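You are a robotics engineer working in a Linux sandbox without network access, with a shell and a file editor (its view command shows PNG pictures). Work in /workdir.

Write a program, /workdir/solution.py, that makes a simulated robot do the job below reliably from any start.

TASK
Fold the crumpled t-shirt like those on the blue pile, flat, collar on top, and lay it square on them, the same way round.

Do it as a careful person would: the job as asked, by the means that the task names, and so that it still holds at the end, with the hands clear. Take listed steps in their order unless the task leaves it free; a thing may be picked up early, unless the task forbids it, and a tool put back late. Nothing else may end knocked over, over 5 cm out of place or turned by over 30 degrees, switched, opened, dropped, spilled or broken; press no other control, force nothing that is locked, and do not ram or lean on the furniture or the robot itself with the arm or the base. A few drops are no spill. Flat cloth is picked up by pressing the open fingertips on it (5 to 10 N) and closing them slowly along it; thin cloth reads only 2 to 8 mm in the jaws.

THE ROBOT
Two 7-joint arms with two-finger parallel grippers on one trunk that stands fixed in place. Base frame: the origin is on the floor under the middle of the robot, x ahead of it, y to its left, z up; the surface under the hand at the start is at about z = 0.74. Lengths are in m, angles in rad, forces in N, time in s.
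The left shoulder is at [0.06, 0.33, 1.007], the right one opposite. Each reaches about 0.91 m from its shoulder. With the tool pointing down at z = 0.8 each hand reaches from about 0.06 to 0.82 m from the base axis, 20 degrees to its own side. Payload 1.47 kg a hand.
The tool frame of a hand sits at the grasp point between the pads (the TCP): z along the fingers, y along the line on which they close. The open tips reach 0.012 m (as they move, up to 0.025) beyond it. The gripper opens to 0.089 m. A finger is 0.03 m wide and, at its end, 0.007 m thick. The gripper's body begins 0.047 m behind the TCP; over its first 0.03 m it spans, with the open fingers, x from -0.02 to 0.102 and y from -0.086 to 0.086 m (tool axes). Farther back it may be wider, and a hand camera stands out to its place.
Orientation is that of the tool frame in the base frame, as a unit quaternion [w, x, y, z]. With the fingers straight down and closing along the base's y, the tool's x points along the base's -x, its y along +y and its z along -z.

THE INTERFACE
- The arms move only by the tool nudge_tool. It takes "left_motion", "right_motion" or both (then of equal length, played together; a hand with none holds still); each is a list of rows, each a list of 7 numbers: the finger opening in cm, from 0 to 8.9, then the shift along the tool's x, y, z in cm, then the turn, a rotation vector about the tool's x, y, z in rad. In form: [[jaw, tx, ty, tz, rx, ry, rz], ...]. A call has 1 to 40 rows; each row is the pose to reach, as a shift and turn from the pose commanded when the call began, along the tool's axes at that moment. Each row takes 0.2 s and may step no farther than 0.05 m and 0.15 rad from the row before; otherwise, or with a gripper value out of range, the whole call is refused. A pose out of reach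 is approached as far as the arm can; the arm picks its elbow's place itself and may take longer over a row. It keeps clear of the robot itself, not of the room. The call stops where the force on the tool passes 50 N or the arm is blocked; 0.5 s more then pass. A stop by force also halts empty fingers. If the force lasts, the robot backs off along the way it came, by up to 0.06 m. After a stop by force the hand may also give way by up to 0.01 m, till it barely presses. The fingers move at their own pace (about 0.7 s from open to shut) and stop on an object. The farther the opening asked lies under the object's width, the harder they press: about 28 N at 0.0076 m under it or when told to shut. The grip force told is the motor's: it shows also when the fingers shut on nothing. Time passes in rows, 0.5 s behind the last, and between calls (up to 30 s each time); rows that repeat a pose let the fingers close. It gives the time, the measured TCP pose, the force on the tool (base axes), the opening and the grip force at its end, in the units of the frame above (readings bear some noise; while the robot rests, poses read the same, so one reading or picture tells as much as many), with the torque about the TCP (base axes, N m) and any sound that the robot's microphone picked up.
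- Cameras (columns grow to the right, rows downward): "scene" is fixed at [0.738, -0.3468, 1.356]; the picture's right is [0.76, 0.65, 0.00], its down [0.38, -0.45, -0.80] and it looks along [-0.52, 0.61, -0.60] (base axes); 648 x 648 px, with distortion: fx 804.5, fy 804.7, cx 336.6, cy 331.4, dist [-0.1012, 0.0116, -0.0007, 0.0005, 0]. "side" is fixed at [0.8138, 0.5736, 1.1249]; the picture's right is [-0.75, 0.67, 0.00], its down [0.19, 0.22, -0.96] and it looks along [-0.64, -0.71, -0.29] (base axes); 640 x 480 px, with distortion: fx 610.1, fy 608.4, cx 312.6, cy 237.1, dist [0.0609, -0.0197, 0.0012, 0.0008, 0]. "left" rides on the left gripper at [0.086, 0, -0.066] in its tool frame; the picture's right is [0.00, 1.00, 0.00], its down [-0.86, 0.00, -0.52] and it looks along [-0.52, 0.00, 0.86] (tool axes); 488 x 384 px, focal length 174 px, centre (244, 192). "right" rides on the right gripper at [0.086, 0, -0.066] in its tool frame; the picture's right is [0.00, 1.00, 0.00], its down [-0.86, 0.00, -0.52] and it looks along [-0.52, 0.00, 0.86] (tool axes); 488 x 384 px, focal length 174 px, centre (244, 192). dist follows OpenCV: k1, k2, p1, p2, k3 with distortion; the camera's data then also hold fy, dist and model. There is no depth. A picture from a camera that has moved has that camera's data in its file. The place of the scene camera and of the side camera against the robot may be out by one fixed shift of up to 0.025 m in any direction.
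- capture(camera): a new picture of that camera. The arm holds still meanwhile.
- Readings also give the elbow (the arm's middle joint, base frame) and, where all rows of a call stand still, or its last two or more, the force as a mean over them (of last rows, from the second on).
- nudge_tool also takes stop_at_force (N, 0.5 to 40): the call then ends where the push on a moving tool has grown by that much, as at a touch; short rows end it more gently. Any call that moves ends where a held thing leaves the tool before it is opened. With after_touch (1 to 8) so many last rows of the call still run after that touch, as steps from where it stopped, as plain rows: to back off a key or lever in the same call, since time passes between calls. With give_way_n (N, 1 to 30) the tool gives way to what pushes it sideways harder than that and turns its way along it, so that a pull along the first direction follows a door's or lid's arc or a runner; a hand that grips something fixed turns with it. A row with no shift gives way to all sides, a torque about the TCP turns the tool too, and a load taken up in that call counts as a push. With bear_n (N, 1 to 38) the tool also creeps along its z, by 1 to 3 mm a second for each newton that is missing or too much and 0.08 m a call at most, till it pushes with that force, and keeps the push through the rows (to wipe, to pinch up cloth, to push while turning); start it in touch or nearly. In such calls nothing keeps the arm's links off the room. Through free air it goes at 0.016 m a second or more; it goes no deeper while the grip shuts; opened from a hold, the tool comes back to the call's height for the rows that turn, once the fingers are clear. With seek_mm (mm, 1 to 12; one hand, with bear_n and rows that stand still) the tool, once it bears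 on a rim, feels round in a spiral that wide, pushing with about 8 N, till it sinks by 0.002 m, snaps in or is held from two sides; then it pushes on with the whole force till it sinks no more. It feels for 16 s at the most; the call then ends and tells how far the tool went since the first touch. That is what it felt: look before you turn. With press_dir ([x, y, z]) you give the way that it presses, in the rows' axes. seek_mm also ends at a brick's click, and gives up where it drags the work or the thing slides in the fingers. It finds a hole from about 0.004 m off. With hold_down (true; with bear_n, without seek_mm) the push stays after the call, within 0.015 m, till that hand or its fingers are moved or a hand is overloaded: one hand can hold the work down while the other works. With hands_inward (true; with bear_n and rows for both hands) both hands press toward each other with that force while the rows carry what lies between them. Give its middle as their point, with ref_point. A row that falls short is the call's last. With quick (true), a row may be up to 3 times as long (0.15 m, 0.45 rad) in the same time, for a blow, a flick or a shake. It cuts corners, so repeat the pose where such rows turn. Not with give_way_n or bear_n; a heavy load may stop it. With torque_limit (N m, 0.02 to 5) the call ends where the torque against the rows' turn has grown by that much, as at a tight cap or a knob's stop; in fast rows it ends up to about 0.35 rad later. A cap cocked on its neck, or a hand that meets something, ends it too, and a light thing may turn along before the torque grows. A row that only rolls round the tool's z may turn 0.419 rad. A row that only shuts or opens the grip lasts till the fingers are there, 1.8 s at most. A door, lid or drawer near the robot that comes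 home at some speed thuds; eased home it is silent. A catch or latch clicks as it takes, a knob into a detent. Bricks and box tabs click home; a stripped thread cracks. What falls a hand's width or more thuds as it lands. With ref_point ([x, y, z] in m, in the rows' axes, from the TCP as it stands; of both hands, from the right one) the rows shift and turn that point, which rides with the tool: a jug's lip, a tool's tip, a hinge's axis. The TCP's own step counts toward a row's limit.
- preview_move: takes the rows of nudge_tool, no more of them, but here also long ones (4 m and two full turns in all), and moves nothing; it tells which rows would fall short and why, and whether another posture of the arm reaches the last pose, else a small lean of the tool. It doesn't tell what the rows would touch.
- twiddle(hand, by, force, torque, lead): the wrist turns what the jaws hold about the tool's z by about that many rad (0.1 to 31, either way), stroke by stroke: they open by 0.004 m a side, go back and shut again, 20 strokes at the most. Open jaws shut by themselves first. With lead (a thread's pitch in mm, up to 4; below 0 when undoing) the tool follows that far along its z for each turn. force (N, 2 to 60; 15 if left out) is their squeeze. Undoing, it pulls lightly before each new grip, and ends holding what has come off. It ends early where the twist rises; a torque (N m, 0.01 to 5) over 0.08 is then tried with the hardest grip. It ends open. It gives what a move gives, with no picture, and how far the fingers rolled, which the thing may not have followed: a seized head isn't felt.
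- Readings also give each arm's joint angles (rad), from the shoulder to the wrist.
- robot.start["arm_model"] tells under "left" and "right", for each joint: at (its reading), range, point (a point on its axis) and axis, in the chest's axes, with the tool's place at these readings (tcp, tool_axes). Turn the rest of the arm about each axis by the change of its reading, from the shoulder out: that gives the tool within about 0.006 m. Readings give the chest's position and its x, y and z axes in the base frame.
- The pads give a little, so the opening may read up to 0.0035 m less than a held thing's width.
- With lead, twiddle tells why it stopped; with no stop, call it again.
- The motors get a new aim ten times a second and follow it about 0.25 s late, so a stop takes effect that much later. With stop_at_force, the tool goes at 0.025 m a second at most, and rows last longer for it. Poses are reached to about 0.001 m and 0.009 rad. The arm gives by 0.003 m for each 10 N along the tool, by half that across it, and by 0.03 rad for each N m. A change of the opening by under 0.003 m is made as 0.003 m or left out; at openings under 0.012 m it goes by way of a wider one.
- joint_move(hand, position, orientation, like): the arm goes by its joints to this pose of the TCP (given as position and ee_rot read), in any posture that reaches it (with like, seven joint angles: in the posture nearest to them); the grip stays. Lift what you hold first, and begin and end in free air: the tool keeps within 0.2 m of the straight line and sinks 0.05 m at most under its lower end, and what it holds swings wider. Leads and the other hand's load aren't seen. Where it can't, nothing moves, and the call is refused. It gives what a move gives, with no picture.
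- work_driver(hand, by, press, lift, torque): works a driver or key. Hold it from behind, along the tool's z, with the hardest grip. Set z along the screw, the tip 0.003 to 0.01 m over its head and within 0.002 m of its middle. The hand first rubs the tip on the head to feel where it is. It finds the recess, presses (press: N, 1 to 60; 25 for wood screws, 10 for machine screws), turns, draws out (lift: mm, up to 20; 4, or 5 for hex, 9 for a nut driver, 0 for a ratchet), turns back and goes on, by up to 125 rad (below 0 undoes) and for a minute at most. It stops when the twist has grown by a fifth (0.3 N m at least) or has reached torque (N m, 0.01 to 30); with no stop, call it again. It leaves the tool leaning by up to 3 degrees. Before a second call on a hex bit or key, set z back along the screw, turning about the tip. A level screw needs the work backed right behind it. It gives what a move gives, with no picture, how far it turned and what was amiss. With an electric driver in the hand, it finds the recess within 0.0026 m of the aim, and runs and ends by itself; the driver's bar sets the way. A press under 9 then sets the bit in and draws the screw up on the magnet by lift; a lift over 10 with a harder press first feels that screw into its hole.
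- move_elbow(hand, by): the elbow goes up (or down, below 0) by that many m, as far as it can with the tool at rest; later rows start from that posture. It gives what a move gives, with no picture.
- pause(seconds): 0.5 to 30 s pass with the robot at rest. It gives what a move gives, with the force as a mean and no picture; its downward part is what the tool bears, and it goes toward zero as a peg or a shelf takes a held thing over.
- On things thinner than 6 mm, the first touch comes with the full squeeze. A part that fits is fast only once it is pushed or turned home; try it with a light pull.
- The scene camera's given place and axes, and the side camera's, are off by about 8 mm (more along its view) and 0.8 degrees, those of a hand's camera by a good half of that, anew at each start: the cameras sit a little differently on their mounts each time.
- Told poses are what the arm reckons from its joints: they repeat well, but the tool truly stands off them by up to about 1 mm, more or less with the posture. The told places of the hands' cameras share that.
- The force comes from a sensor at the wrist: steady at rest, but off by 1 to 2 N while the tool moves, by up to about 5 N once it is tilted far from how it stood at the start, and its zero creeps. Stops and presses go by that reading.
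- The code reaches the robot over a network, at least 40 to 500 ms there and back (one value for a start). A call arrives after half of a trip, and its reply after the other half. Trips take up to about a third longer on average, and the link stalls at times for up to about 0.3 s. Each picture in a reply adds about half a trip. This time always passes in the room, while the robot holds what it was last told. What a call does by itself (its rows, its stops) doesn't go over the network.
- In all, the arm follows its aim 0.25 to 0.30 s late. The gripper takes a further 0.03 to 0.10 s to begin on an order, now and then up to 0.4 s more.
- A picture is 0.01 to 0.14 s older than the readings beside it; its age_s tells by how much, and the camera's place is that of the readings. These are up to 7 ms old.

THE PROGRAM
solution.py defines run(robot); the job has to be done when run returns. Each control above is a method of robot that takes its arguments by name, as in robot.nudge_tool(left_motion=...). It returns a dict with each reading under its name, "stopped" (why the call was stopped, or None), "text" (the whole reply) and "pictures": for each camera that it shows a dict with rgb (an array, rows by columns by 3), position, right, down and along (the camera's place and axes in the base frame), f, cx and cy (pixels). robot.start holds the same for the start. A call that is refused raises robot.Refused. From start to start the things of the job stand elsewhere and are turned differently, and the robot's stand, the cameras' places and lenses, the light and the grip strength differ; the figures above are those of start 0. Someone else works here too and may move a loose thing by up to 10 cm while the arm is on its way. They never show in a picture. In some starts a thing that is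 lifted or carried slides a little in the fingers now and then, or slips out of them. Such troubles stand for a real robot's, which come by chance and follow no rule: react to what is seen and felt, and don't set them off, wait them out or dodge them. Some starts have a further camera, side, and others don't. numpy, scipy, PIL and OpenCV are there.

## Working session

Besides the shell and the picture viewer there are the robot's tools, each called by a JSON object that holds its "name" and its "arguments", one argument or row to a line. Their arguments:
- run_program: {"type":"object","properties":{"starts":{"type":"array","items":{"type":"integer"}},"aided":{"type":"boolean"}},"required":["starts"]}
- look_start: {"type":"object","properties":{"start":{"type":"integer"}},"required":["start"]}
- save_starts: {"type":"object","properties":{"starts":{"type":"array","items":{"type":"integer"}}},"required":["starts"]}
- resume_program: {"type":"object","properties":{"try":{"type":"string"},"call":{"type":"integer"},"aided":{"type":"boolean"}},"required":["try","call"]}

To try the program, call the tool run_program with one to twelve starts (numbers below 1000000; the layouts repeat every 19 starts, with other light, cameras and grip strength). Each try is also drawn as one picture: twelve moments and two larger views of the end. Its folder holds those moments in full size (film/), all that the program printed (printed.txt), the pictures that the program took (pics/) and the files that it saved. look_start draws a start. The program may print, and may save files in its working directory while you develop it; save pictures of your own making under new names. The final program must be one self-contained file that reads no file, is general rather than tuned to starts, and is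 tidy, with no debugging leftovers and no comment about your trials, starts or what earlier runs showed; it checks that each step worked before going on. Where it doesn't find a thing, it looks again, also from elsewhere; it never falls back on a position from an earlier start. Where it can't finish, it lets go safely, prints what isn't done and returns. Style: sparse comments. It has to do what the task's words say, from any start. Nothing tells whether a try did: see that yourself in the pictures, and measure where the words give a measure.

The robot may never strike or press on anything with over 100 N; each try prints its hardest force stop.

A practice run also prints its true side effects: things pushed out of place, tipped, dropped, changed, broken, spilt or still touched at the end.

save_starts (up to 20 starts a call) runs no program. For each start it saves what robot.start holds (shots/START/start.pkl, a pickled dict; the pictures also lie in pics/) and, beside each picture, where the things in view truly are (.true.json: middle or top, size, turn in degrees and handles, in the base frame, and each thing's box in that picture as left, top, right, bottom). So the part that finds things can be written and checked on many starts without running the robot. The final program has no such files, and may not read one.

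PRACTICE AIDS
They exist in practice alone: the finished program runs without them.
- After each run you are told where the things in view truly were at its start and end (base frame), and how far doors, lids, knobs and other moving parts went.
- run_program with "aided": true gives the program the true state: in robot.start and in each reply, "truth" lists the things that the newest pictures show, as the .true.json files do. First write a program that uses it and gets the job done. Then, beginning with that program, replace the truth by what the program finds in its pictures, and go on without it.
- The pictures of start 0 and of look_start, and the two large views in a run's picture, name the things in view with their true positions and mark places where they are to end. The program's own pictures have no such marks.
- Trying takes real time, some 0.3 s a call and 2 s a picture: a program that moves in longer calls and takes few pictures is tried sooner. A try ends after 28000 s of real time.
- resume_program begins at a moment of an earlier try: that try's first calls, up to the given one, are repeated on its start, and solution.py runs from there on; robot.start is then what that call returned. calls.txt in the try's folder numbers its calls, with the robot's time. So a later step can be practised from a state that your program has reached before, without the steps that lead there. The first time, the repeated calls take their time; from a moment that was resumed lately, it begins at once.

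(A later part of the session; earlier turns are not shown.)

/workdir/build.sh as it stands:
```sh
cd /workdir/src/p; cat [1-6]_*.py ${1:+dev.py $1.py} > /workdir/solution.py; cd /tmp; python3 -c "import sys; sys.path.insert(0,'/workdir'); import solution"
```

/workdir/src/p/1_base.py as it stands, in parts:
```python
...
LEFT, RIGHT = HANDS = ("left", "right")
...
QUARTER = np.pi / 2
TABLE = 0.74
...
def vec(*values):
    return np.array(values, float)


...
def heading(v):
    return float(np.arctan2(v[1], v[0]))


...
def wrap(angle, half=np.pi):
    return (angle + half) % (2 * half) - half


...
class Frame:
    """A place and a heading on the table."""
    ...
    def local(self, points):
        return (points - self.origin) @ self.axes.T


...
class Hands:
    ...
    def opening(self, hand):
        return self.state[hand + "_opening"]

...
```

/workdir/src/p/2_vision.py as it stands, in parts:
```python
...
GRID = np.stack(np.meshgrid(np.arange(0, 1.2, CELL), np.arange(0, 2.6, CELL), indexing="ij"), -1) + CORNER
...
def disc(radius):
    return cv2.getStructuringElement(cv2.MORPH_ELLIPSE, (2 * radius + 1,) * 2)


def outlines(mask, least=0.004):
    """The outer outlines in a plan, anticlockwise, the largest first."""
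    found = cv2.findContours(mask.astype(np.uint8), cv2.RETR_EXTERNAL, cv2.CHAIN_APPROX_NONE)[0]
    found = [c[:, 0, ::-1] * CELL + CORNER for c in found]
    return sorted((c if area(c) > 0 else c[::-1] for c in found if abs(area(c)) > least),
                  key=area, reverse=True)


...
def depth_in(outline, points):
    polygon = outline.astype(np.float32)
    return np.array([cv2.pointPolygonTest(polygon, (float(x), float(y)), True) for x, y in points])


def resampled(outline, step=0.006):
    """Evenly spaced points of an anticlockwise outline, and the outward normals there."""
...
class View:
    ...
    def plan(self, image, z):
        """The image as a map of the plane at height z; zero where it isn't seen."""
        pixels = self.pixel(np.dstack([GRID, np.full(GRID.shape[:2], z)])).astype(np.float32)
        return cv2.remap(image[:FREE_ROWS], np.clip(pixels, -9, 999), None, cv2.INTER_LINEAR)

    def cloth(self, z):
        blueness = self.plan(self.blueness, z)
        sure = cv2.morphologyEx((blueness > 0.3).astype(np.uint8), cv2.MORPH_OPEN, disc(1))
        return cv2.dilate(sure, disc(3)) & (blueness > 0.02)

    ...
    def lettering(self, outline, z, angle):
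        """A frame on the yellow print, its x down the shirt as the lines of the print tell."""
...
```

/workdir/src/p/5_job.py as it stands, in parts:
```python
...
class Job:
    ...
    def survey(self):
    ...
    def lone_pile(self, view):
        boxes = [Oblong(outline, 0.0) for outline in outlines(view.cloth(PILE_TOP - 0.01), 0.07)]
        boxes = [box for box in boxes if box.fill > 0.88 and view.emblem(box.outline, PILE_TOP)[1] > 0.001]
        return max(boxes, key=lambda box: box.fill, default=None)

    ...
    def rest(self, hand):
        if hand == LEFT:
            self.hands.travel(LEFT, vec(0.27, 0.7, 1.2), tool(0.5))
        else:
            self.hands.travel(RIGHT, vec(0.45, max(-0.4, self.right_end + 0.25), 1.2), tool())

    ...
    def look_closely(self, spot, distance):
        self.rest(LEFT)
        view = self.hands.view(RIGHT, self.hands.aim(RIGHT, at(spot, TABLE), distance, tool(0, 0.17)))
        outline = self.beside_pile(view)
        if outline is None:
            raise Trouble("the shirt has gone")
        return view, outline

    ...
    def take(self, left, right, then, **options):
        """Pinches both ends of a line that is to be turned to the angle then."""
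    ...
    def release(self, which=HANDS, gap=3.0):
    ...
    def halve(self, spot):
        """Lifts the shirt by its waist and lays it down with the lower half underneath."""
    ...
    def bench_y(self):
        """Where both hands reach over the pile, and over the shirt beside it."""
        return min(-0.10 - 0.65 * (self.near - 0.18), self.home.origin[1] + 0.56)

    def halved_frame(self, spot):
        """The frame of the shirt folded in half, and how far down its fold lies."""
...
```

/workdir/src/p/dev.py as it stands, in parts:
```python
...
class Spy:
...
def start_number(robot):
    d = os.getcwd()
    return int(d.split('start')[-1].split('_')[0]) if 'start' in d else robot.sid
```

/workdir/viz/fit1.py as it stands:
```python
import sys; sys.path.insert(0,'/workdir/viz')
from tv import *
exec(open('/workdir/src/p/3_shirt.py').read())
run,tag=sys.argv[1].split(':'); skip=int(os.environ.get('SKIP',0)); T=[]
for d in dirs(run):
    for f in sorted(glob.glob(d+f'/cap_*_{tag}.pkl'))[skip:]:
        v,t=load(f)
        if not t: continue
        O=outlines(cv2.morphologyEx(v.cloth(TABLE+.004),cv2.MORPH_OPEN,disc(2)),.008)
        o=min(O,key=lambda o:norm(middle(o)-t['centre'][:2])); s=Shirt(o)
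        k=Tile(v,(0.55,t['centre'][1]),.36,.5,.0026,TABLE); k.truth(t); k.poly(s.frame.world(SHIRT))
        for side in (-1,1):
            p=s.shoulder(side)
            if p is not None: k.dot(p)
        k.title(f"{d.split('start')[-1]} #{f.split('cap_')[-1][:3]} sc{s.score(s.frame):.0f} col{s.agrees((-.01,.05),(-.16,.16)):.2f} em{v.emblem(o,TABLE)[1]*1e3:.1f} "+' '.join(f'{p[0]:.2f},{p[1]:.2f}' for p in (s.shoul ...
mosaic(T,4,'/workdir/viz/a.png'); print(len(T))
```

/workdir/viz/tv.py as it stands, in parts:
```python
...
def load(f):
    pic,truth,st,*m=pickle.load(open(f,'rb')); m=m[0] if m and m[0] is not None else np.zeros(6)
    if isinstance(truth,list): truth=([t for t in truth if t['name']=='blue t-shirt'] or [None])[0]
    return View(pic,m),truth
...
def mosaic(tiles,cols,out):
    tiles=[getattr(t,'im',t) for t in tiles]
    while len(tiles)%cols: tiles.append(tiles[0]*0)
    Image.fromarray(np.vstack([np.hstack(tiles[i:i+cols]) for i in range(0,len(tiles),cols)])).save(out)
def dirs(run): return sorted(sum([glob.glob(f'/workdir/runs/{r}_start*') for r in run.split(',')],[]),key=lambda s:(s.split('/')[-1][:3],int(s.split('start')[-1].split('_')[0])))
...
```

View /workdir/viz/a.png

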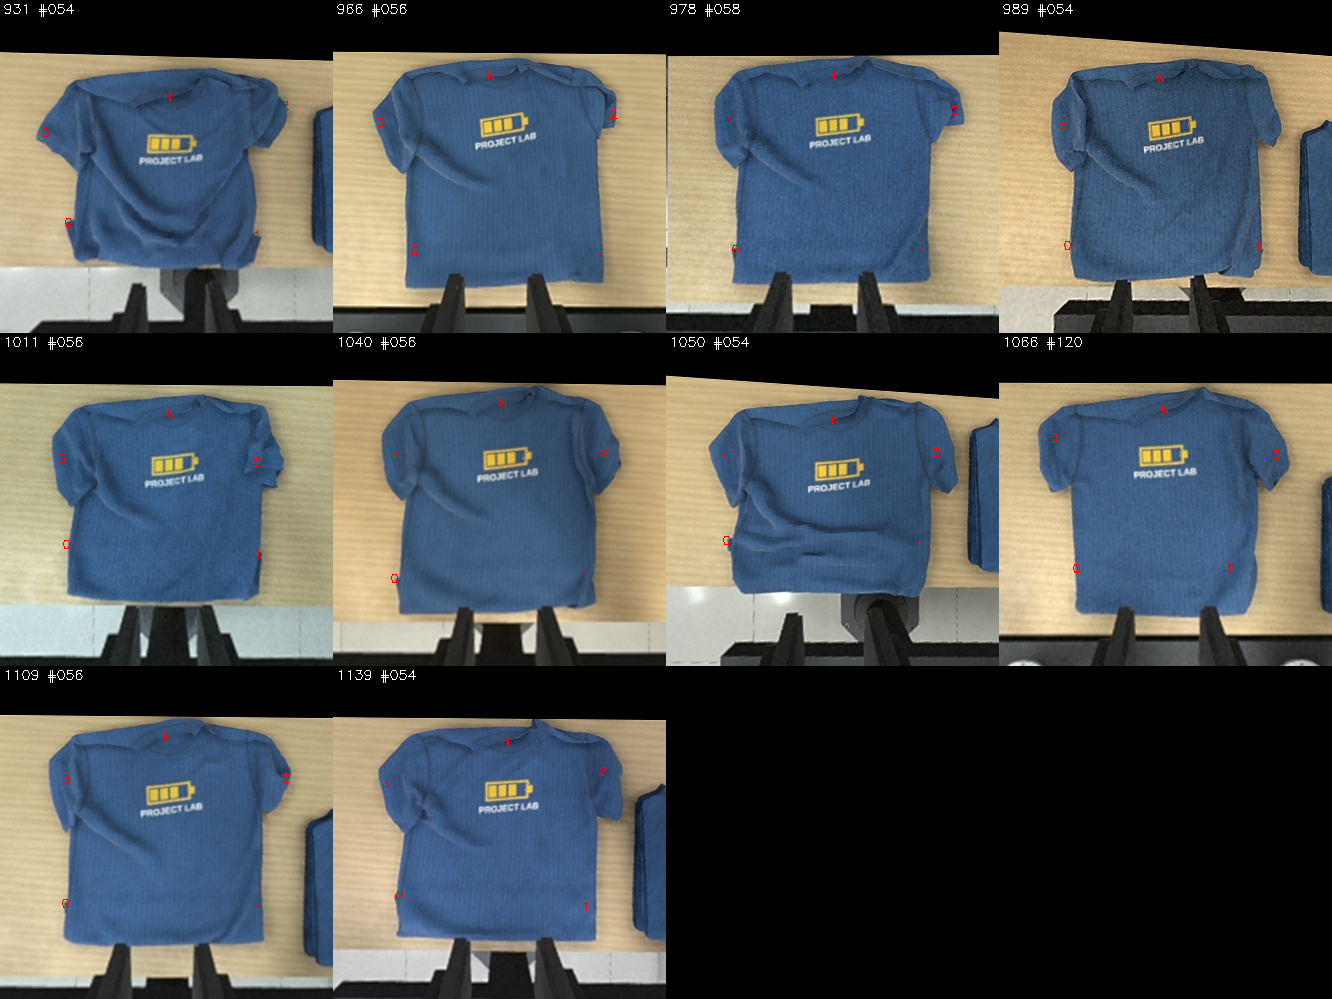

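View /workdir/viz/b.png

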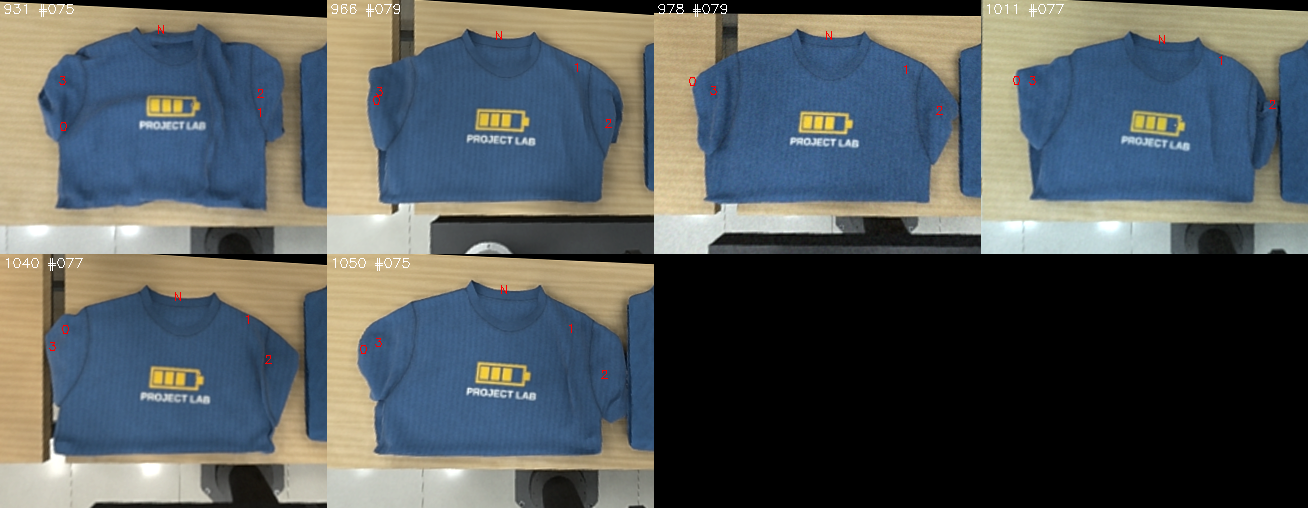

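```bash
cd /workdir; for s in 931 966 978 989 1011 1040 1050 1066 1109 1139; do echo == $s; grep -A2 "bear_n" runs/013_start$s/log.txt | grep -A2 "take" | grep -v "^--" | awk '/^#/{printf "%s %s ", $1,$5} /left|right/{printf "%s %s%s%s jaw %s | ", $1,$2,$3,$4,$10} /right/{print ""}' | cut -c1-170; done; SKIP=1 python3 viz/fit1.py 013:open 2>&1 | tail -3
```

```text
== 931
#45 pinch<take<spread left [0.432,0.09,0.768] jaw 0.004 | right [0.698,-0.18,0.769] jaw 0.004 | 
#59 pinch<take<halve left [0.469,0.314,0.769] jaw 0.005 | right [0.485,-0.069,0.768] jaw 0.005 | 
#80 pinch<take<stack left [0.4,0.081,0.77] jaw 0.005 | right [0.618,0.081,0.768] jaw 0.005 | 
== 966
#47 pinch<take<spread left [0.358,-0.058,0.767] jaw 0.002 | right [0.631,-0.319,0.767] jaw 0.005 | 
#61 pinch<take<halve left [0.432,0.185,0.768] jaw 0.005 | right [0.504,-0.223,0.767] jaw 0.005 | 
#84 pinch<take<stack left [0.239,0.164,0.771] jaw 0.006 | right [0.495,0.169,0.769] jaw 0.007 | 
== 978
#49 pinch<take<spread left [0.428,-0.046,0.767] jaw 0.004 | right [0.687,-0.322,0.768] jaw 0.005 | 
#63 pinch<take<halve left [0.489,0.202,0.767] jaw 0.002 | right [0.537,-0.21,0.767] jaw 0.004 | 
#84 pinch<take<stack left [0.29,0.063,0.769] jaw 0.004 | right [0.551,0.067,0.77] jaw 0.005 | 
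== 989
#45 pinch<take<spread left [0.39,0.175,0.767] jaw 0.004 | right [0.668,-0.082,0.767] jaw 0.004 | 
#59 pinch<take<halve left [0.442,0.385,0.768] jaw 0.005 | right [0.508,-0.008,0.768] jaw 0.005 | 
== 1011
#47 pinch<take<spread left [0.47,-0.033,0.767] jaw 0.002 | right [0.706,-0.33,0.767] jaw 0.004 | 
#61 pinch<take<halve left [0.503,0.21,0.77] jaw 0.005 | right [0.557,-0.2,0.767] jaw 0.005 | 
#82 pinch<take<stack left [0.402,0.067,0.769] jaw 0.005 | right [0.663,0.07,0.771] jaw 0.004 | 
== 1040
#47 pinch<take<spread left [0.457,-0.04,0.767] jaw 0.004 | right [0.698,-0.332,0.768] jaw 0.004 | 
#61 pinch<take<halve left [0.507,0.208,0.768] jaw 0.003 | right [0.559,-0.199,0.768] jaw 0.004 | 
#82 pinch<take<stack left [0.33,0.112,0.77] jaw 0.004 | right [0.598,0.12,0.771] jaw 0.004 | 
== 1050
#45 pinch<take<spread left [0.413,0.19,0.767] jaw 0.004 | right [0.666,-0.094,0.767] jaw 0.005 | 
#59 pinch<take<halve left [0.448,0.416,0.769] jaw 0.006 | right [0.492,-0.016,0.768] jaw 0.004 | 
#80 pinch<take<stack left [0.384,0.066,0.768] jaw 0.002 | right [0.638,0.07,0.771] jaw 0.008 | 
== 1066
#111 pinch<take<spread left [0.565,0.324,0.767] jaw 0.003 | right [0.321,0.033,0.768] jaw 0.004 | 
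#125 pinch<take<halve left [0.451,0.187,0.767] jaw 0.003 | right [0.473,-0.204,0.768] jaw 0.004 | 
== 1109
#47 pinch<take<spread left [0.422,0.039,0.767] jaw 0.002 | right [0.668,-0.251,0.767] jaw 0.005 | 
#61 pinch<take<halve left [0.494,0.208,0.768] jaw 0.004 | right [0.548,-0.204,0.768] jaw 0.004 | 
== 1139
#45 pinch<take<spread left [0.397,0.082,0.766] jaw 0.004 | right [0.653,-0.196,0.766] jaw 0.004 | 
#59 pinch<take<halve left [0.503,0.25,0.767] jaw 0.002 | right [0.533,-0.169,0.767] jaw 0.004 | 
22
```

View /workdir/viz/a.png

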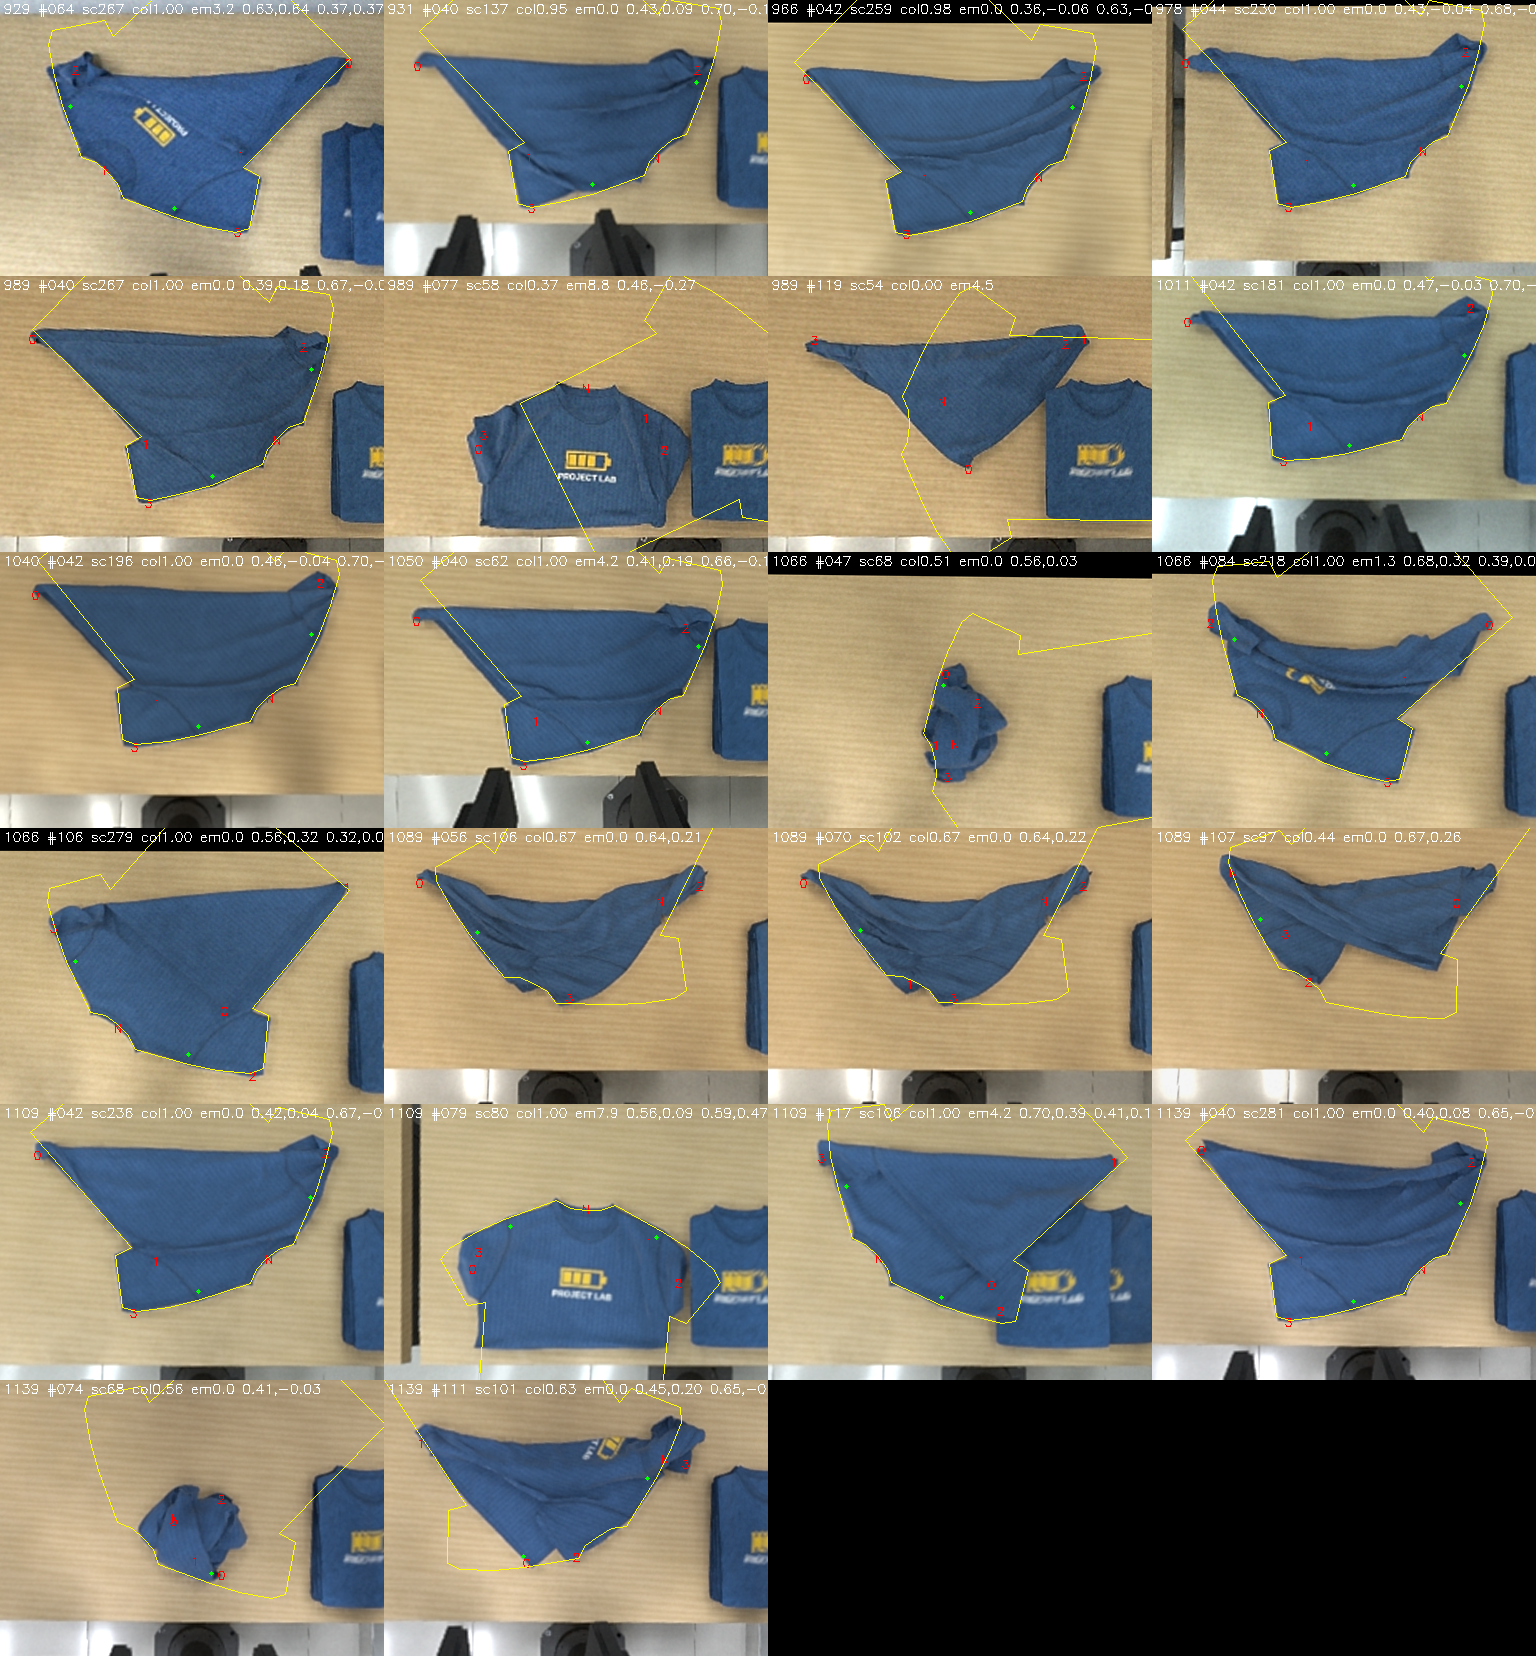

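```bash
cd /workdir; cat > viz/skew.py <<'E'
import sys,re; sys.path.insert(0,'/workdir/viz')
from tv import *
def shirt(v,t,z):
    os_=outlines(cv2.morphologyEx(v.cloth(z),cv2.MORPH_OPEN,disc(4)),0.03)
    return max(os_,key=lambda o:depth_in(o,[t['centre'][:2]])[0])
for d in dirs(sys.argv[1]):
    log=open(d+'/log.txt').read()
    for h in sorted(glob.glob(d+'/cap_*_half.pkl')):
        v,t=load(h); n=int(h.split('cap_')[-1][:3])
        if f'#{n} capture right look_closely' not in log: continue
        f=[f for f in sorted(glob.glob(d+'/cap_*_flat.pkl')) if f<h][-1]
        v0,t0=load(f); o0=shirt(v0,t0,.744); fr0=v0.lettering(o0,.744,np.pi)
        m=[m for m in re.finditer(r'#(\d+) .*take<halve.*bear_n.*\n +left (\[.*?\]).*\n +right (\[.*?\])',log) if int(m[1])<n][-1]
        L,R=np.array(eval(m[2]))[:2],np.array(eval(m[3]))[:2]
        o=shirt(v,t,.748); fr=v.lettering(o,.748,np.pi)
        dn,ac=fr.local(resampled(o,.004)[0]).T; k=(dn>.1)&(abs(ac)<.17); sl,b=np.polyfit(ac[k],dn[k],1)
        C=fr.local(np.array(t['own_corners']+[t['neck']])[:,:2])+(0.197,0)
        C0=fr0.local(np.array(t0['own_corners']+[t0['neck']])[:,:2])+(0.197,0)
        print(d.split('start')[-1].ljust(5),'print %.3f line %.3f diff %.3f | skew %.3f len %.3f | pinch'%(wrap(fr0.angle-np.pi),wrap(heading(L-R)-QUARTER),wrap(heading(L-R)+QUARTER-fr0.angle),sl,b+.197),(fr0.local(np.array([L,R]))+(.197,0)).round(3).tolist(),'hem',C[:2].round(3).tolist(),'neck',C[4].round(3).tolist())
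E
python3 viz/skew.py 012,013
```

```text
931   print 0.040 line 0.042 diff 0.002 | skew -0.008 len 0.414 | pinch [[0.349, -0.204], [0.348, 0.179]] hem [[0.246, -0.231], [0.208, 0.202]] neck [0.029, -0.021]
966   print 0.175 line 0.175 diff -0.000 | skew -0.063 len 0.376 | pinch [[0.346, -0.232], [0.346, 0.183]] hem [[0.168, -0.27], [0.073, 0.169]] neck [0.012, -0.008]
978   print 0.115 line 0.116 diff 0.001 | skew -0.440 len 0.373 | pinch [[0.347, -0.233], [0.347, 0.181]] hem [[0.283, -0.499], [0.096, -0.065]] neck [0.085, -0.251]
1011  print 0.130 line 0.131 diff 0.001 | skew -0.395 len 0.368 | pinch [[0.338, -0.239], [0.337, 0.175]] hem [[0.282, -0.521], [0.086, -0.114]] neck [0.088, -0.253]
1040  print 0.125 line 0.127 diff 0.002 | skew -0.078 len 0.362 | pinch [[0.337, -0.237], [0.336, 0.174]] hem [[0.105, -0.242], [0.059, 0.159]] neck [0.017, 0.0]
1050  print 0.105 line 0.102 diff -0.003 | skew -0.470 len 0.377 | pinch [[0.337, -0.246], [0.338, 0.188]] hem [[0.324, -0.5], [0.123, -0.088]] neck [0.093, -0.256]
```

```bash
cd /workdir; cp -r src/p src/p_013; cat >> src/p/dev.py <<'E'
def restore(job, run, sid):
    import re
    line = [l for l in open(f'/workdir/runs/{run}_start{sid}/log.txt') if l.startswith('SURVEY')][0]
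    v = [float(x) for x in re.findall(r'-?\d+\.?\d*(?:e-?\d+)?', line)]
    job.near, job.right_end, job.size = v[0], v[1], vec(*v[2:4]); job.hands.wall = v[1]
    job.pile = job.home = Frame(v[4:6], v[6]); job.hands.mounts[RIGHT] = vec(*v[7:13]) / 1000
    import glob
    pic, *_ = pickle.load(open(sorted(glob.glob(f'/workdir/runs/{run}_start{sid}/cap_*_view_pile.pkl'))[0], 'rb'))
    job.shape = job.pile.local(job.lone_pile(View(pic, job.hands.mounts[RIGHT])).outline)
    job.untouched = False
def shirt_truth(spy):
    return [t for t in spy.truth if t['name'] == 'blue t-shirt'][0]
E
sed -i "s/return int(d.split('start')\[-1\].split('_')\[0\]) if 'start' in d else robot.sid/import re; return int(re.search(r'start(\\\\d+)', d)[1]) if 'start' in d else robot.sid/" src/p/dev.py; grep -n "re.search" src/p/dev.py
cat > src/p/e7.py <<'E'
def run(robot):
    log(os.getcwd())
    sid = start_number(robot)
    spy = Spy(robot); job = Job(spy); spy.mounts = job.hands.mounts; hands = job.hands
    try:
        restore(job, '013', sid)
        job.pile = Frame((job.pile.origin[0], job.bench_y()), job.pile.angle)
        spy.tag = 'half'; frame, length = job.halved_frame(vec(job.near + 0.05 + 0.167, job.bench_y() + 0.44))
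        V = [(4, 6), (4, 12), (5, 3), (5, 12), (3, 12), (6, 6), (5, 20), (5, 6)]
        V = V[sid % 3 * 3:] + V[:sid % 3 * 3]
        for k, (gap, press) in enumerate(V):
            a = (0.16, -0.16, 0.05, -0.06)[k % 4]; d = (0.0, 0.06)[k // 4]
            try:
                job.take(frame(length - 0.025 - d, a), frame(0.13 + 0 * d, a + (0.05 * np.sign(-a) if d else 0)), np.pi + job.pile.angle, z=TABLE + 0.002, gap=gap, press=press)
                log('PINCH', gap, press, hands.opening(LEFT), hands.opening(RIGHT))
                job.release(gap=gap)
            except Trouble as e: log('PINCH', gap, press, e)
        job.rest(LEFT); spy.tag = 'after'; job.look_closely(frame(0.2, 0), 0.5)
    except Exception:
        log('FAIL', traceback.format_exc()[-600:])
E
sh build.sh e7; for s in 966 1040 1011; do grep -n "capture" runs/013_start$s/calls.txt | tail -8 | tr '\n' ';'; echo; grep "look_closely<halved" runs/013_start$s/log.txt | cut -c1-60; done
```

```text
46:    import re; return int(re.search(r'start(\d+)', d)[1]) if 'start' in d else robot.sid
75:75 185.7 s capture;77:77 187.7 s capture;79:79 190.7 s capture;87:87 214.5 s capture;94:94 232.9 s capture;96:96 235.8 s capture;98:98 239.6 s capture;105:105 259.3 s capture;
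#78 t=190.3 real=1360 joint0 look_closely<halved_frame<stack
#79 capture right look_closely<halved_frame<stack
64:64 161.6 s capture;75:75 190.1 s capture;77:77 193.1 s capture;85:85 213.0 s capture;92:92 232.1 s capture;94:94 235.2 s capture;96:96 238.3 s capture;103:103 258.5 s capture;
#76 t=192.8 real=1458 joint0 look_closely<halved_frame<stack
#77 capture right look_closely<halved_frame<stack
64:64 144.5 s capture;75:75 171.6 s capture;77:77 175.3 s capture;85:85 199.7 s capture;92:92 218.2 s capture;94:94 221.2 s capture;96:96 224.2 s capture;103:103 243.0 s capture;
#76 t=175.0 real=1195 joint0 look_closely<halved_frame<stack
#77 capture right look_closely<halved_frame<stack
```

{"name": "resume_program", "arguments": {
  "try": "013_start966",
  "call": 79,
  "aided": true
}}

```text
start 966: the program ran to its end; ended at 316 s after 60 calls; force stops 0; side effects: shirt pile was pushed out of place; shirt pile was pushed out of place; picture: runs/014_start966/film.png
truly, at the start (base frame, m): blue t-shirt middle [0.448, -0.16, 0.787], its own corners (two of the hem, then the upper outer ends) [[0.512, -0.216, 0.741], [0.504, -0.165, 0.741], [0.445, -0.035, 0.741], [0.534, -0.107, 0.741]], the middle of its top edge [0.469, -0.157, 0.838], 12% lying open; folded blue t-shirt middle [0.404, -0.674, 0.769], turned -89.0 degrees; folded blue t-shirt middle [0.421, -0.669, 0.749], turned -91.0 degrees
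truly, at the end (base frame, m): blue t-shirt middle [0.376, 0.319, 0.747], its own corners (two of the hem, then the upper outer ends) [[0.432, 0.57, 0.743], [0.512, 0.134, 0.747], [0.382, 0.063, 0.741], [0.45, 0.564, 0.744]], the middle of its top edge [0.578, 0.305, 0.742], 49% lying open
truly, parts that move: brown kit box lid flap turns from 90 (shut) to 0 (open) degrees: 0 at the start, 0 to 0 on the way, 0 at the end
```

{"name": "resume_program", "arguments": {
  "try": "013_start1040",
  "call": 77,
  "aided": true
}}

```text
start 1040: the program ran to its end; ended at 260 s after 50 calls; force stops 3, the hardest at 86 N; side effects: shirt pile was pushed out of place; shirt pile was pushed out of place; picture: runs/015_start1040/film.png
truly, at the start (base frame, m): blue t-shirt middle [0.516, -0.257, 0.787], its own corners (two of the hem, then the upper outer ends) [[0.589, -0.3, 0.741], [0.572, -0.252, 0.741], [0.491, -0.134, 0.741], [0.591, -0.189, 0.741]], the middle of its top edge [0.536, -0.25, 0.838], 12% lying open; folded blue t-shirt middle [0.504, -0.674, 0.769], turned -89.0 degrees; folded blue t-shirt middle [0.521, -0.669, 0.749], turned -91.0 degrees
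truly, at the end (base frame, m): blue t-shirt middle [0.46, 0.267, 0.746], its own corners (two of the hem, then the upper outer ends) [[0.56, 0.503, 0.71], [0.601, 0.087, 0.745], [0.521, 0.052, 0.751], [0.524, 0.518, 0.736]], the middle of its top edge [0.65, 0.24, 0.742], 49% lying open; folded blue t-shirt middle [0.511, -0.167, 0.75], turned -89.0 degrees
```

```bash
cd /workdir; ls -d runs/01[4-9]*; for d in runs/01[4-9]*; do stat -c '%w %y' $d/log.txt; head -3 $d/log.txt | cut -c1-150; grep "PINCH\|FAIL" -A0 $d/log.txt; tail -4 $d/log.txt | cut -c1-150; done
```

```text
runs/014_start966
runs/015_start1040
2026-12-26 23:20:50.271126746 +0000 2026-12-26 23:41:29.336946991 +0000
/workdir/runs/014_start966
#1 capture right look_closely<halved_frame
     truth [[0.434, 0.575, 0.742], [0.507, 0.132, 0.746], [0.383, 0.064, 0.741], [0.453, 0.568, 0.741]] [0.577, 0.306, 0.742] 0.5 0.787 None None
PINCH 4 6 0.004 0.005
--
PINCH 4 12 0.04 0.04
--
PINCH 5 3 a pinch caught no cloth
--
PINCH 5 12 a pinch caught no cloth
--
PINCH 3 12 0.002 0.003
--
PINCH 6 6 a pinch caught no cloth
--
PINCH 5 20 stopped in row 1 (left hand): the arm was blocked (hand on the other arm); the commanded pose is now the measured one
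--
PINCH 5 6 stopped in row 1 (left hand): the arm was blocked (hand on the other arm); the commanded pose is now the measured one
#51 t=314.8 real=441 joint0 look_closely {'hand': 'right'} 
     right [0.278, 0.234, 1.144]  F [0.2, -0.3, -0.2] jaw 0.05 [1.2, 0.3, 0.1, 1.3, -0.2, 1.4, 1.3]
#52 capture right look_closely
     truth [[0.432, 0.57, 0.743], [0.512, 0.134, 0.747], [0.382, 0.063, 0.741], [0.45, 0.564, 0.744]] [0.578, 0.305, 0.742] 0.49 0.785 None None
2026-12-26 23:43:19.491183654 +0000 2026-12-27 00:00:07.159226156 +0000
/workdir/runs/015_start1040
#1 capture right look_closely<halved_frame
     truth [[0.576, 0.493, 0.705], [0.598, 0.09, 0.75], [0.51, 0.047, 0.751], [0.54, 0.522, 0.726]] [0.65, 0.246, 0.742] 0.5 0.771 None None
PINCH 5 20 0.006 0.006
--
PINCH 5 6 a pinch caught no cloth
--
PINCH 4 6 stopped in row 2 (right hand): the arm was blocked (arm near the other arm); the commanded pose is now the measured one
--
PINCH 4 12 stopped in row 1 (left hand): the arm was blocked (hand on the other arm); the commanded pose is now the measured one
--
PINCH 5 3 a pinch caught no cloth
--
PINCH 5 12 stopped in row 3 (left hand): the force on the tool passed its limit at 53 N (the readings are from after the stop) (hand on the other arm); the commanded pose is now the measured one
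--
PINCH 3 12 stopped in row 1 (left hand): the force on the tool passed its limit at 72 N (the readings are from after the stop) (hand on the other arm); the commanded pose is now the measured one
--
PINCH 6 6 stopped in row 1 (left hand): the arm was blocked (hand on the other arm); the commanded pose is now the measured one
--
FAIL ^^^^^^^^^^^
  File "solution.py", line 172, in play
    raise Trouble(why)
<run_path>.Trouble: stopped in row 2 (right hand): the force on the tool passed its limit at 86 N (the readings are from after the stop) (hand on the 
```

```bash
cd /workdir; for d in runs/014* runs/015*; do echo == $d; grep -A2 "bear_n" $d/log.txt | grep -v "^--" | cut -c1-150; done; grep -B1 -A12 "bear_n" runs/013_start1089/log.txt | grep -A2 "bear_n" | cut -c1-150 | tail -8; ls src src/* | head -60
```

```text
== runs/014_start966
#6 t=208.7 real=78 nudge4 pinch<take {'bear_n': 6} 
     left [0.242, 0.144, 0.77]  F [0.0, -0.4, 6.3] jaw 0.004 [0.7, -0.2, 0.0, 2.9, 0.2, 0.5, 0.6]
     right [0.462, 0.15, 0.768]  F [-0.6, -0.7, 6.3] jaw 0.005 [0.9, 0.8, -0.0, 1.5, 0.0, 0.8, 0.9]
#13 t=227.4 real=130 nudge4 pinch<take {'bear_n': 12} 
     left [0.239, 0.466, 0.774]  F [0.5, 0.2, 0.0] jaw 0.04 [-0.5, -0.2, -0.0, 2.9, -0.2, 0.7, -0.3]
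     right [0.447, 0.453, 0.785]  F [-0.3, -0.1, -0.4] jaw 0.04 [1.0, 1.7, 0.8, 0.3, -1.2, 0.4, 0.4]
#20 t=240.3 real=158 nudge4 pinch<take {'bear_n': 3} 
     left [0.244, 0.284, 0.931]  F [0.2, 0.5, -0.2] jaw 0.0 [-0.2, -0.7, 0.3, 2.7, 0.2, 1.5, -0.0]
     right [0.456, 0.258, 0.909]  F [-0.1, -0.1, -0.3] jaw 0.0 [1.0, 0.8, -0.0, 1.1, -0.2, 1.1, 1.1]
#27 t=251.5 real=170 nudge4 pinch<take {'bear_n': 12} 
     left [0.237, 0.365, 0.83]  F [0.4, 0.2, -0.4] jaw 0.0 [-0.1, -0.4, -0.0, 2.9, -0.1, 1.1, -0.1]
     right [0.456, 0.34, 0.832]  F [0.0, -0.1, 0.1] jaw 0.0 [1.2, 1.0, -0.1, 1.1, -0.5, 0.6, 1.1]
#34 t=270.2 real=247 nudge4 pinch<take {'bear_n': 12} 
     left [0.301, 0.145, 0.769]  F [-1.2, -0.3, 12.1] jaw 0.002 [0.0, -0.1, 0.7, 2.8, 0.2, 0.4, 0.9]
     right [0.461, 0.202, 0.768]  F [-1.3, 0.0, 12.2] jaw 0.003 [0.9, 0.9, 0.0, 1.3, -0.0, 1.0, 0.6]
#41 t=294.5 real=387 nudge4 pinch<take {'bear_n': 6} 
     left [0.298, 0.466, 0.77]  F [1.4, -0.6, 6.3] jaw 0.004 [-0.5, -0.2, -0.0, 2.9, -0.2, 0.5, -0.7]
     right [0.455, 0.419, 0.771]  F [-1.9, -0.9, 6.7] jaw 0.001 [0.7, 1.7, 1.4, 0.7, -1.8, 0.7, 0.5]
== runs/015_start1040
#6 t=206.8 real=55 nudge4 pinch<take {'bear_n': 20} 
     left [0.336, 0.092, 0.769]  F [-1.4, 1.5, 20.8] jaw 0.006 [0.7, 0.1, 0.0, 2.6, -0.0, 0.4, 0.7]
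     right [0.543, 0.106, 0.769]  F [-2.0, 2.0, 20.6] jaw 0.006 [0.7, 0.8, 0.0, 1.4, 0.0, 0.9, 0.7]
#13 t=221.8 real=104 nudge4 pinch<take {'bear_n': 6} 
     left [0.332, 0.123, 0.905]  F [0.0, -0.3, 0.0] jaw 0.0 [0.6, -0.3, 0.0, 2.6, 0.0, 0.9, 0.7]
     right [0.536, 0.312, 0.926]  F [-0.4, 0.2, 0.0] jaw 0.0 [0.4, 1.0, 0.8, 1.3, -1.4, 0.6, 1.2]
#27 t=244.7 real=124 nudge4 pinch<take {'bear_n': 3} 
     left [0.38, 0.102, 0.88]  F [-0.1, -0.1, 0.0] jaw 0.0 [-0.2, -0.2, 0.8, 2.4, 0.2, 0.8, 0.8]
     right [0.539, 0.148, 0.843]  F [0.2, 0.1, 0.0] jaw 0.0 [0.8, 0.8, 0.0, 1.2, -0.0, 1.1, 0.4]
--
#76 t=161.1 real=1784 nudge4 pinch<untangle {'bear_n': 6} 
     right [0.601, 0.191, 0.77]  F [-0.9, -0.2, 6.9] jaw 0.004 [0.8, 1.0, -0.0, 1.1, -0.4, 0.7, 1.0]
#77 t=163.9 real=1821 nudge10 hang<untangle {} 
--
#114 t=242.0 real=2506 nudge4 pinch<untangle {'bear_n': 6} 
     left [0.664, 0.256, 0.769]  F [0.0, -1.4, 5.5] jaw 0.006 [0.1, 0.7, 0.0, 1.6, -0.0, 0.8, 0.1]
#115 t=244.9 real=2541 nudge10 hang<untangle {} 
src/base0.py
src/base1.py
src/exp2.py
src/exp3.py
src/exp4.py
src/lib2.py
src/lib3.py

src:
base0.py
base1.py
exp2.py
exp3.py
exp4.py
lib2.py
lib3.py
p
p_012
p_013

src/p:
1_base.py
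2_vision.py
3_shirt.py
4_carry.py
5_job.py
dev.py
e5.py
e6.py
e7.py

src/p_012:
1_base.py
2_vision.py
3_shirt.py
4_carry.py
5_job.py
dev.py
e5.py
e6.py

src/p_013:
1_base.py
2_vision.py
3_shirt.py
4_carry.py
5_job.py
dev.py
e5.py
e6.py
```

```bash
cd /workdir; cat > viz/raw.py <<'E'
import sys; sys.path.insert(0,'/workdir/viz')
from tv import *
T=[]
for pat in sys.argv[2:]:
    for f in sorted(glob.glob('/workdir/runs/'+pat)):
        v,t=load(f); im=v.picture['rgb'].copy(); cv2.putText(im,f.split('start')[-1][:30],(3,13),0,0.45,(255,0,0),1); T.append(im[:int(os.environ.get('H',384))])
mosaic(T,int(sys.argv[1]),'/workdir/viz/a.png')
E
python3 viz/raw.py 3 '013_start929/cap_*survey.pkl' '013_start966/cap_*survey.pkl'; sed -n 2,12p runs/013_start929/log.txt | cut -c1-160
```

```text
#1 t=4.3 real=4 joint0 rest<survey {'hand': 'left'} 
     left [0.27, 0.7, 1.2]  F [0.0, 0.0, -0.1] jaw 0.089 [-1.0, -0.1, -0.1, 1.4, 0.0, 1.8, -0.6]
#2 t=8.9 real=8 joint0 survey {'hand': 'right'} 
     right [0.28, -0.0, 1.32]  F [-0.3, 0.6, 0.2] jaw 0.089 [1.1, -0.1, 0.1, 1.2, -0.4, 1.9, 1.1]
#3 capture right survey
     truth [[0.401, 0.433, 0.741], [0.403, 0.485, 0.741], [0.369, 0.623, 0.741], [0.443, 0.536, 0.741]] [0.37, 0.499, 0.838] 0.12 0.869 None None
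#4 t=10.6 real=11 joint0 calibrate<survey {'hand': 'right'} 
     right [0.299, 0.163, 1.194]  F [-0.2, 0.2, -0.3] jaw 0.089 [1.1, 0.2, 0.1, 1.2, -0.2, 1.6, 1.2]
#5 capture right calibrate<survey
     truth [[0.401, 0.433, 0.741], [0.403, 0.485, 0.741], [0.369, 0.623, 0.741], [0.443, 0.536, 0.741]] [0.37, 0.499, 0.838] 0.12 0.869 None None
#6 t=13.5 real=15 joint0 calibrate<survey {'hand': 'right'} 
```

View /workdir/viz/a.png

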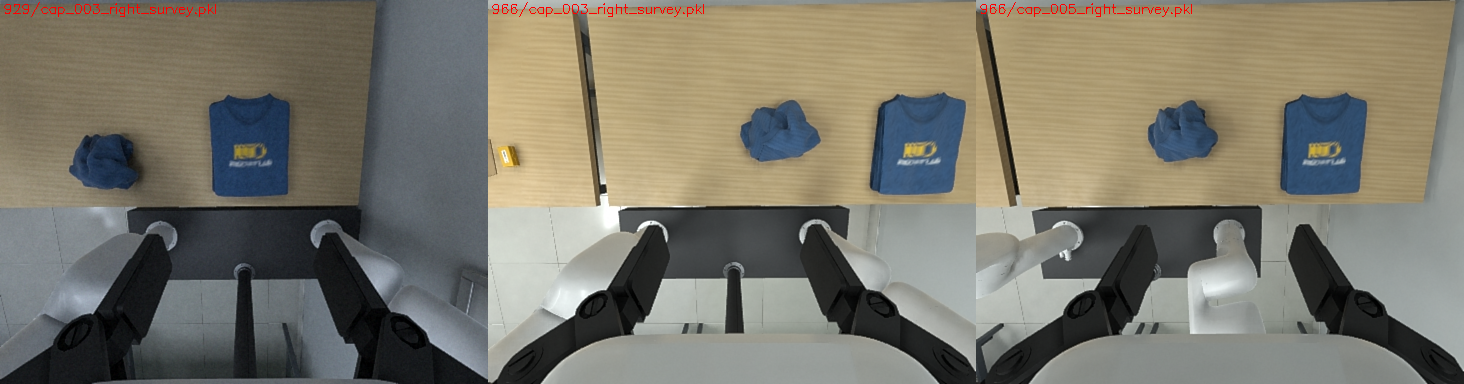

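```bash
cd /workdir; cat > viz/col.py <<'E'
import sys; sys.path.insert(0,'/workdir/viz')
from tv import *
P=[(.554,-.374),(.454,-.274),(.404,-.524),(.554,-.374),(.554,-.574),(.554,-.274),(.504,-.624),(.454,-.474),(.454,-.724),(.454,-.774),(.5,-.52),(.454,-.674),(.454,-.674),(.404,-.524),(.504,-.674),(.454,-.474),(.404,-.674),(.404,-.024),(.504,-.424)]
for d in dirs(sys.argv[1]):
    s=int(d.split('start')[-1]); x,y=P[s%19]; fs=sorted(glob.glob(d+'/cap_*survey.pkl'))
    if not fs: continue
    v,t=load(fs[-1]); b=v.plan(v.blueness,TABLE); g=v.plan(v.rgb.mean(2),TABLE)
    def m(x0,x1,y0,y1,b=b): k=(GRID[...,0]>x0)&(GRID[...,0]<x1)&(GRID[...,1]>y0)&(GRID[...,1]<y1)&(g>0); return np.percentile(b[k],(5,50,95)).round(2).tolist() if k.any() else None
    print(s,'wood',m(x+.22,x+.4,y-.3,y+.6),'edge',m(x-.215,x-.195,y-.3,y+.4),'wall',m(x-.1,x+.1,y-.5,y-.44),'floor',m(x-.26,x-.24,y-.3,y+.4),'cloth',m(x+.03,x+.12,y-.1,y+.1))
E
python3 viz/col.py 012,013
```

```text
698 wood [-0.45, -0.43, -0.41] edge [-0.43, -0.41, -0.39] wall [-0.02, -0.01, 0.0] floor [-0.11, -0.07, -0.0] cloth [0.66, 0.72, 0.76]
705 wood [-0.42, -0.39, -0.37] edge [-0.39, -0.35, -0.31] wall [0.01, 0.03, 0.04] floor [-0.04, 0.0, 0.04] cloth [0.76, 0.8, 0.84]
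726 wood [-0.49, -0.47, -0.44] edge [-0.47, -0.44, -0.42] wall [-0.05, -0.04, -0.03] floor [-0.15, -0.12, -0.04] cloth [0.65, 0.71, 0.75]
748 wood [-0.43, -0.4, -0.37] edge [-0.41, -0.37, -0.33] wall [-0.01, 0.01, 0.03] floor [-0.13, -0.06, 0.0] cloth [0.72, 0.77, 0.82]
760 wood [-0.5, -0.47, -0.44] edge [-0.47, -0.42, -0.38] wall [-0.06, -0.04, -0.03] floor [-0.14, -0.1, -0.04] cloth [0.65, 0.71, 0.75]
780 wood [-0.46, -0.43, -0.41] edge [-0.42, -0.37, -0.29] wall [-0.04, -0.01, -0.0] floor [-0.12, -0.07, -0.02] cloth [0.71, 0.76, 0.78]
804 wood [-0.45, -0.42, -0.4] edge [-0.43, -0.4, -0.37] wall [-0.23, -0.0, 0.01] floor [-0.12, -0.07, -0.0] cloth [0.69, 0.74, 0.78]
825 wood [-0.39, -0.37, -0.34] edge [-0.37, -0.34, -0.31] wall [0.05, 0.06, 0.07] floor [-0.05, -0.01, 0.06] cloth [0.72, 0.78, 0.82]
845 wood [-0.47, -0.45, -0.43] edge [-0.44, -0.42, -0.39] wall [-0.04, -0.03, -0.01] floor [-0.11, -0.09, -0.04] cloth [0.6, 0.66, 0.7]
871 wood [-0.41, -0.39, -0.36] edge [-0.39, -0.36, -0.31] wall [0.01, 0.03, 0.04] floor [-0.03, 0.01, 0.05] cloth [0.71, 0.76, 0.8]
911 wood [-0.38, -0.36, -0.34] edge [-0.36, -0.32, -0.3] wall [0.05, 0.07, 0.08] floor [-0.05, -0.0, 0.06] cloth [0.84, 0.88, 0.9]
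929 wood [-0.31, -0.29, -0.27] edge [-0.28, -0.24, -0.2] wall [0.11, 0.13, 0.15] floor [0.01, 0.13, 0.18] cloth [0.88, 0.93, 0.98]
931 wood [-0.4, -0.37, -0.35] edge [-0.37, -0.35, -0.33] wall [0.03, 0.04, 0.06] floor [-0.07, -0.03, 0.05] cloth [0.71, 0.77, 0.82]
966 wood [-0.42, -0.4, -0.38] edge [-0.4, -0.37, -0.27] wall [0.0, 0.02, 0.03] floor [-0.05, 0.0, 0.04] cloth [0.71, 0.76, 0.78]
978 wood [-0.39, -0.36, -0.34] edge [-0.36, -0.32, -0.2] wall [0.04, 0.06, 0.08] floor [-0.02, 0.01, 0.06] cloth [0.76, 0.82, 0.86]
989 wood [-0.53, -0.49, -0.46] edge [-0.5, -0.47, -0.43] wall [-0.08, -0.06, -0.04] floor [-0.22, -0.14, -0.06] cloth [0.65, 0.71, 0.76]
1011 wood [-0.3, -0.27, -0.25] edge [-0.28, -0.25, -0.23] wall [0.12, 0.13, 0.15] floor [0.01, 0.07, 0.14] cloth [0.82, 0.88, 0.92]
1040 wood [-0.48, -0.46, -0.44] edge [-0.45, -0.42, -0.27] wall [-0.05, -0.04, -0.03] floor [-0.16, -0.1, -0.04] cloth [0.61, 0.7, 0.74]
1050 wood [-0.43, -0.41, -0.39] edge [-0.41, -0.38, -0.35] wall [-0.12, 0.02, 0.03] floor [-0.09, -0.05, 0.01] cloth [0.69, 0.77, 0.8]
1066 wood [-0.43, -0.41, -0.38] edge [-0.4, -0.37, -0.31] wall [-0.01, 0.01, 0.02] floor [-0.05, 0.01, 0.05] cloth [0.74, 0.78, 0.81]
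1089 wood [-0.51, -0.49, -0.46] edge [-0.5, -0.47, -0.43] wall [-0.08, -0.07, -0.06] floor [-0.19, -0.14, -0.07] cloth [0.59, 0.65, 0.69]
1109 wood [-0.36, -0.33, -0.31] edge [-0.33, -0.3, -0.26] wall [0.05, 0.06, 0.08] floor [-0.09, 0.0, 0.07] cloth [0.8, 0.83, 0.86]
1139 wood [-0.37, -0.35, -0.33] edge [-0.34, -0.31, -0.26] wall [0.02, 0.07, 0.07] floor [-0.05, -0.0, 0.07] cloth [0.7, 0.78, 0.82]
```

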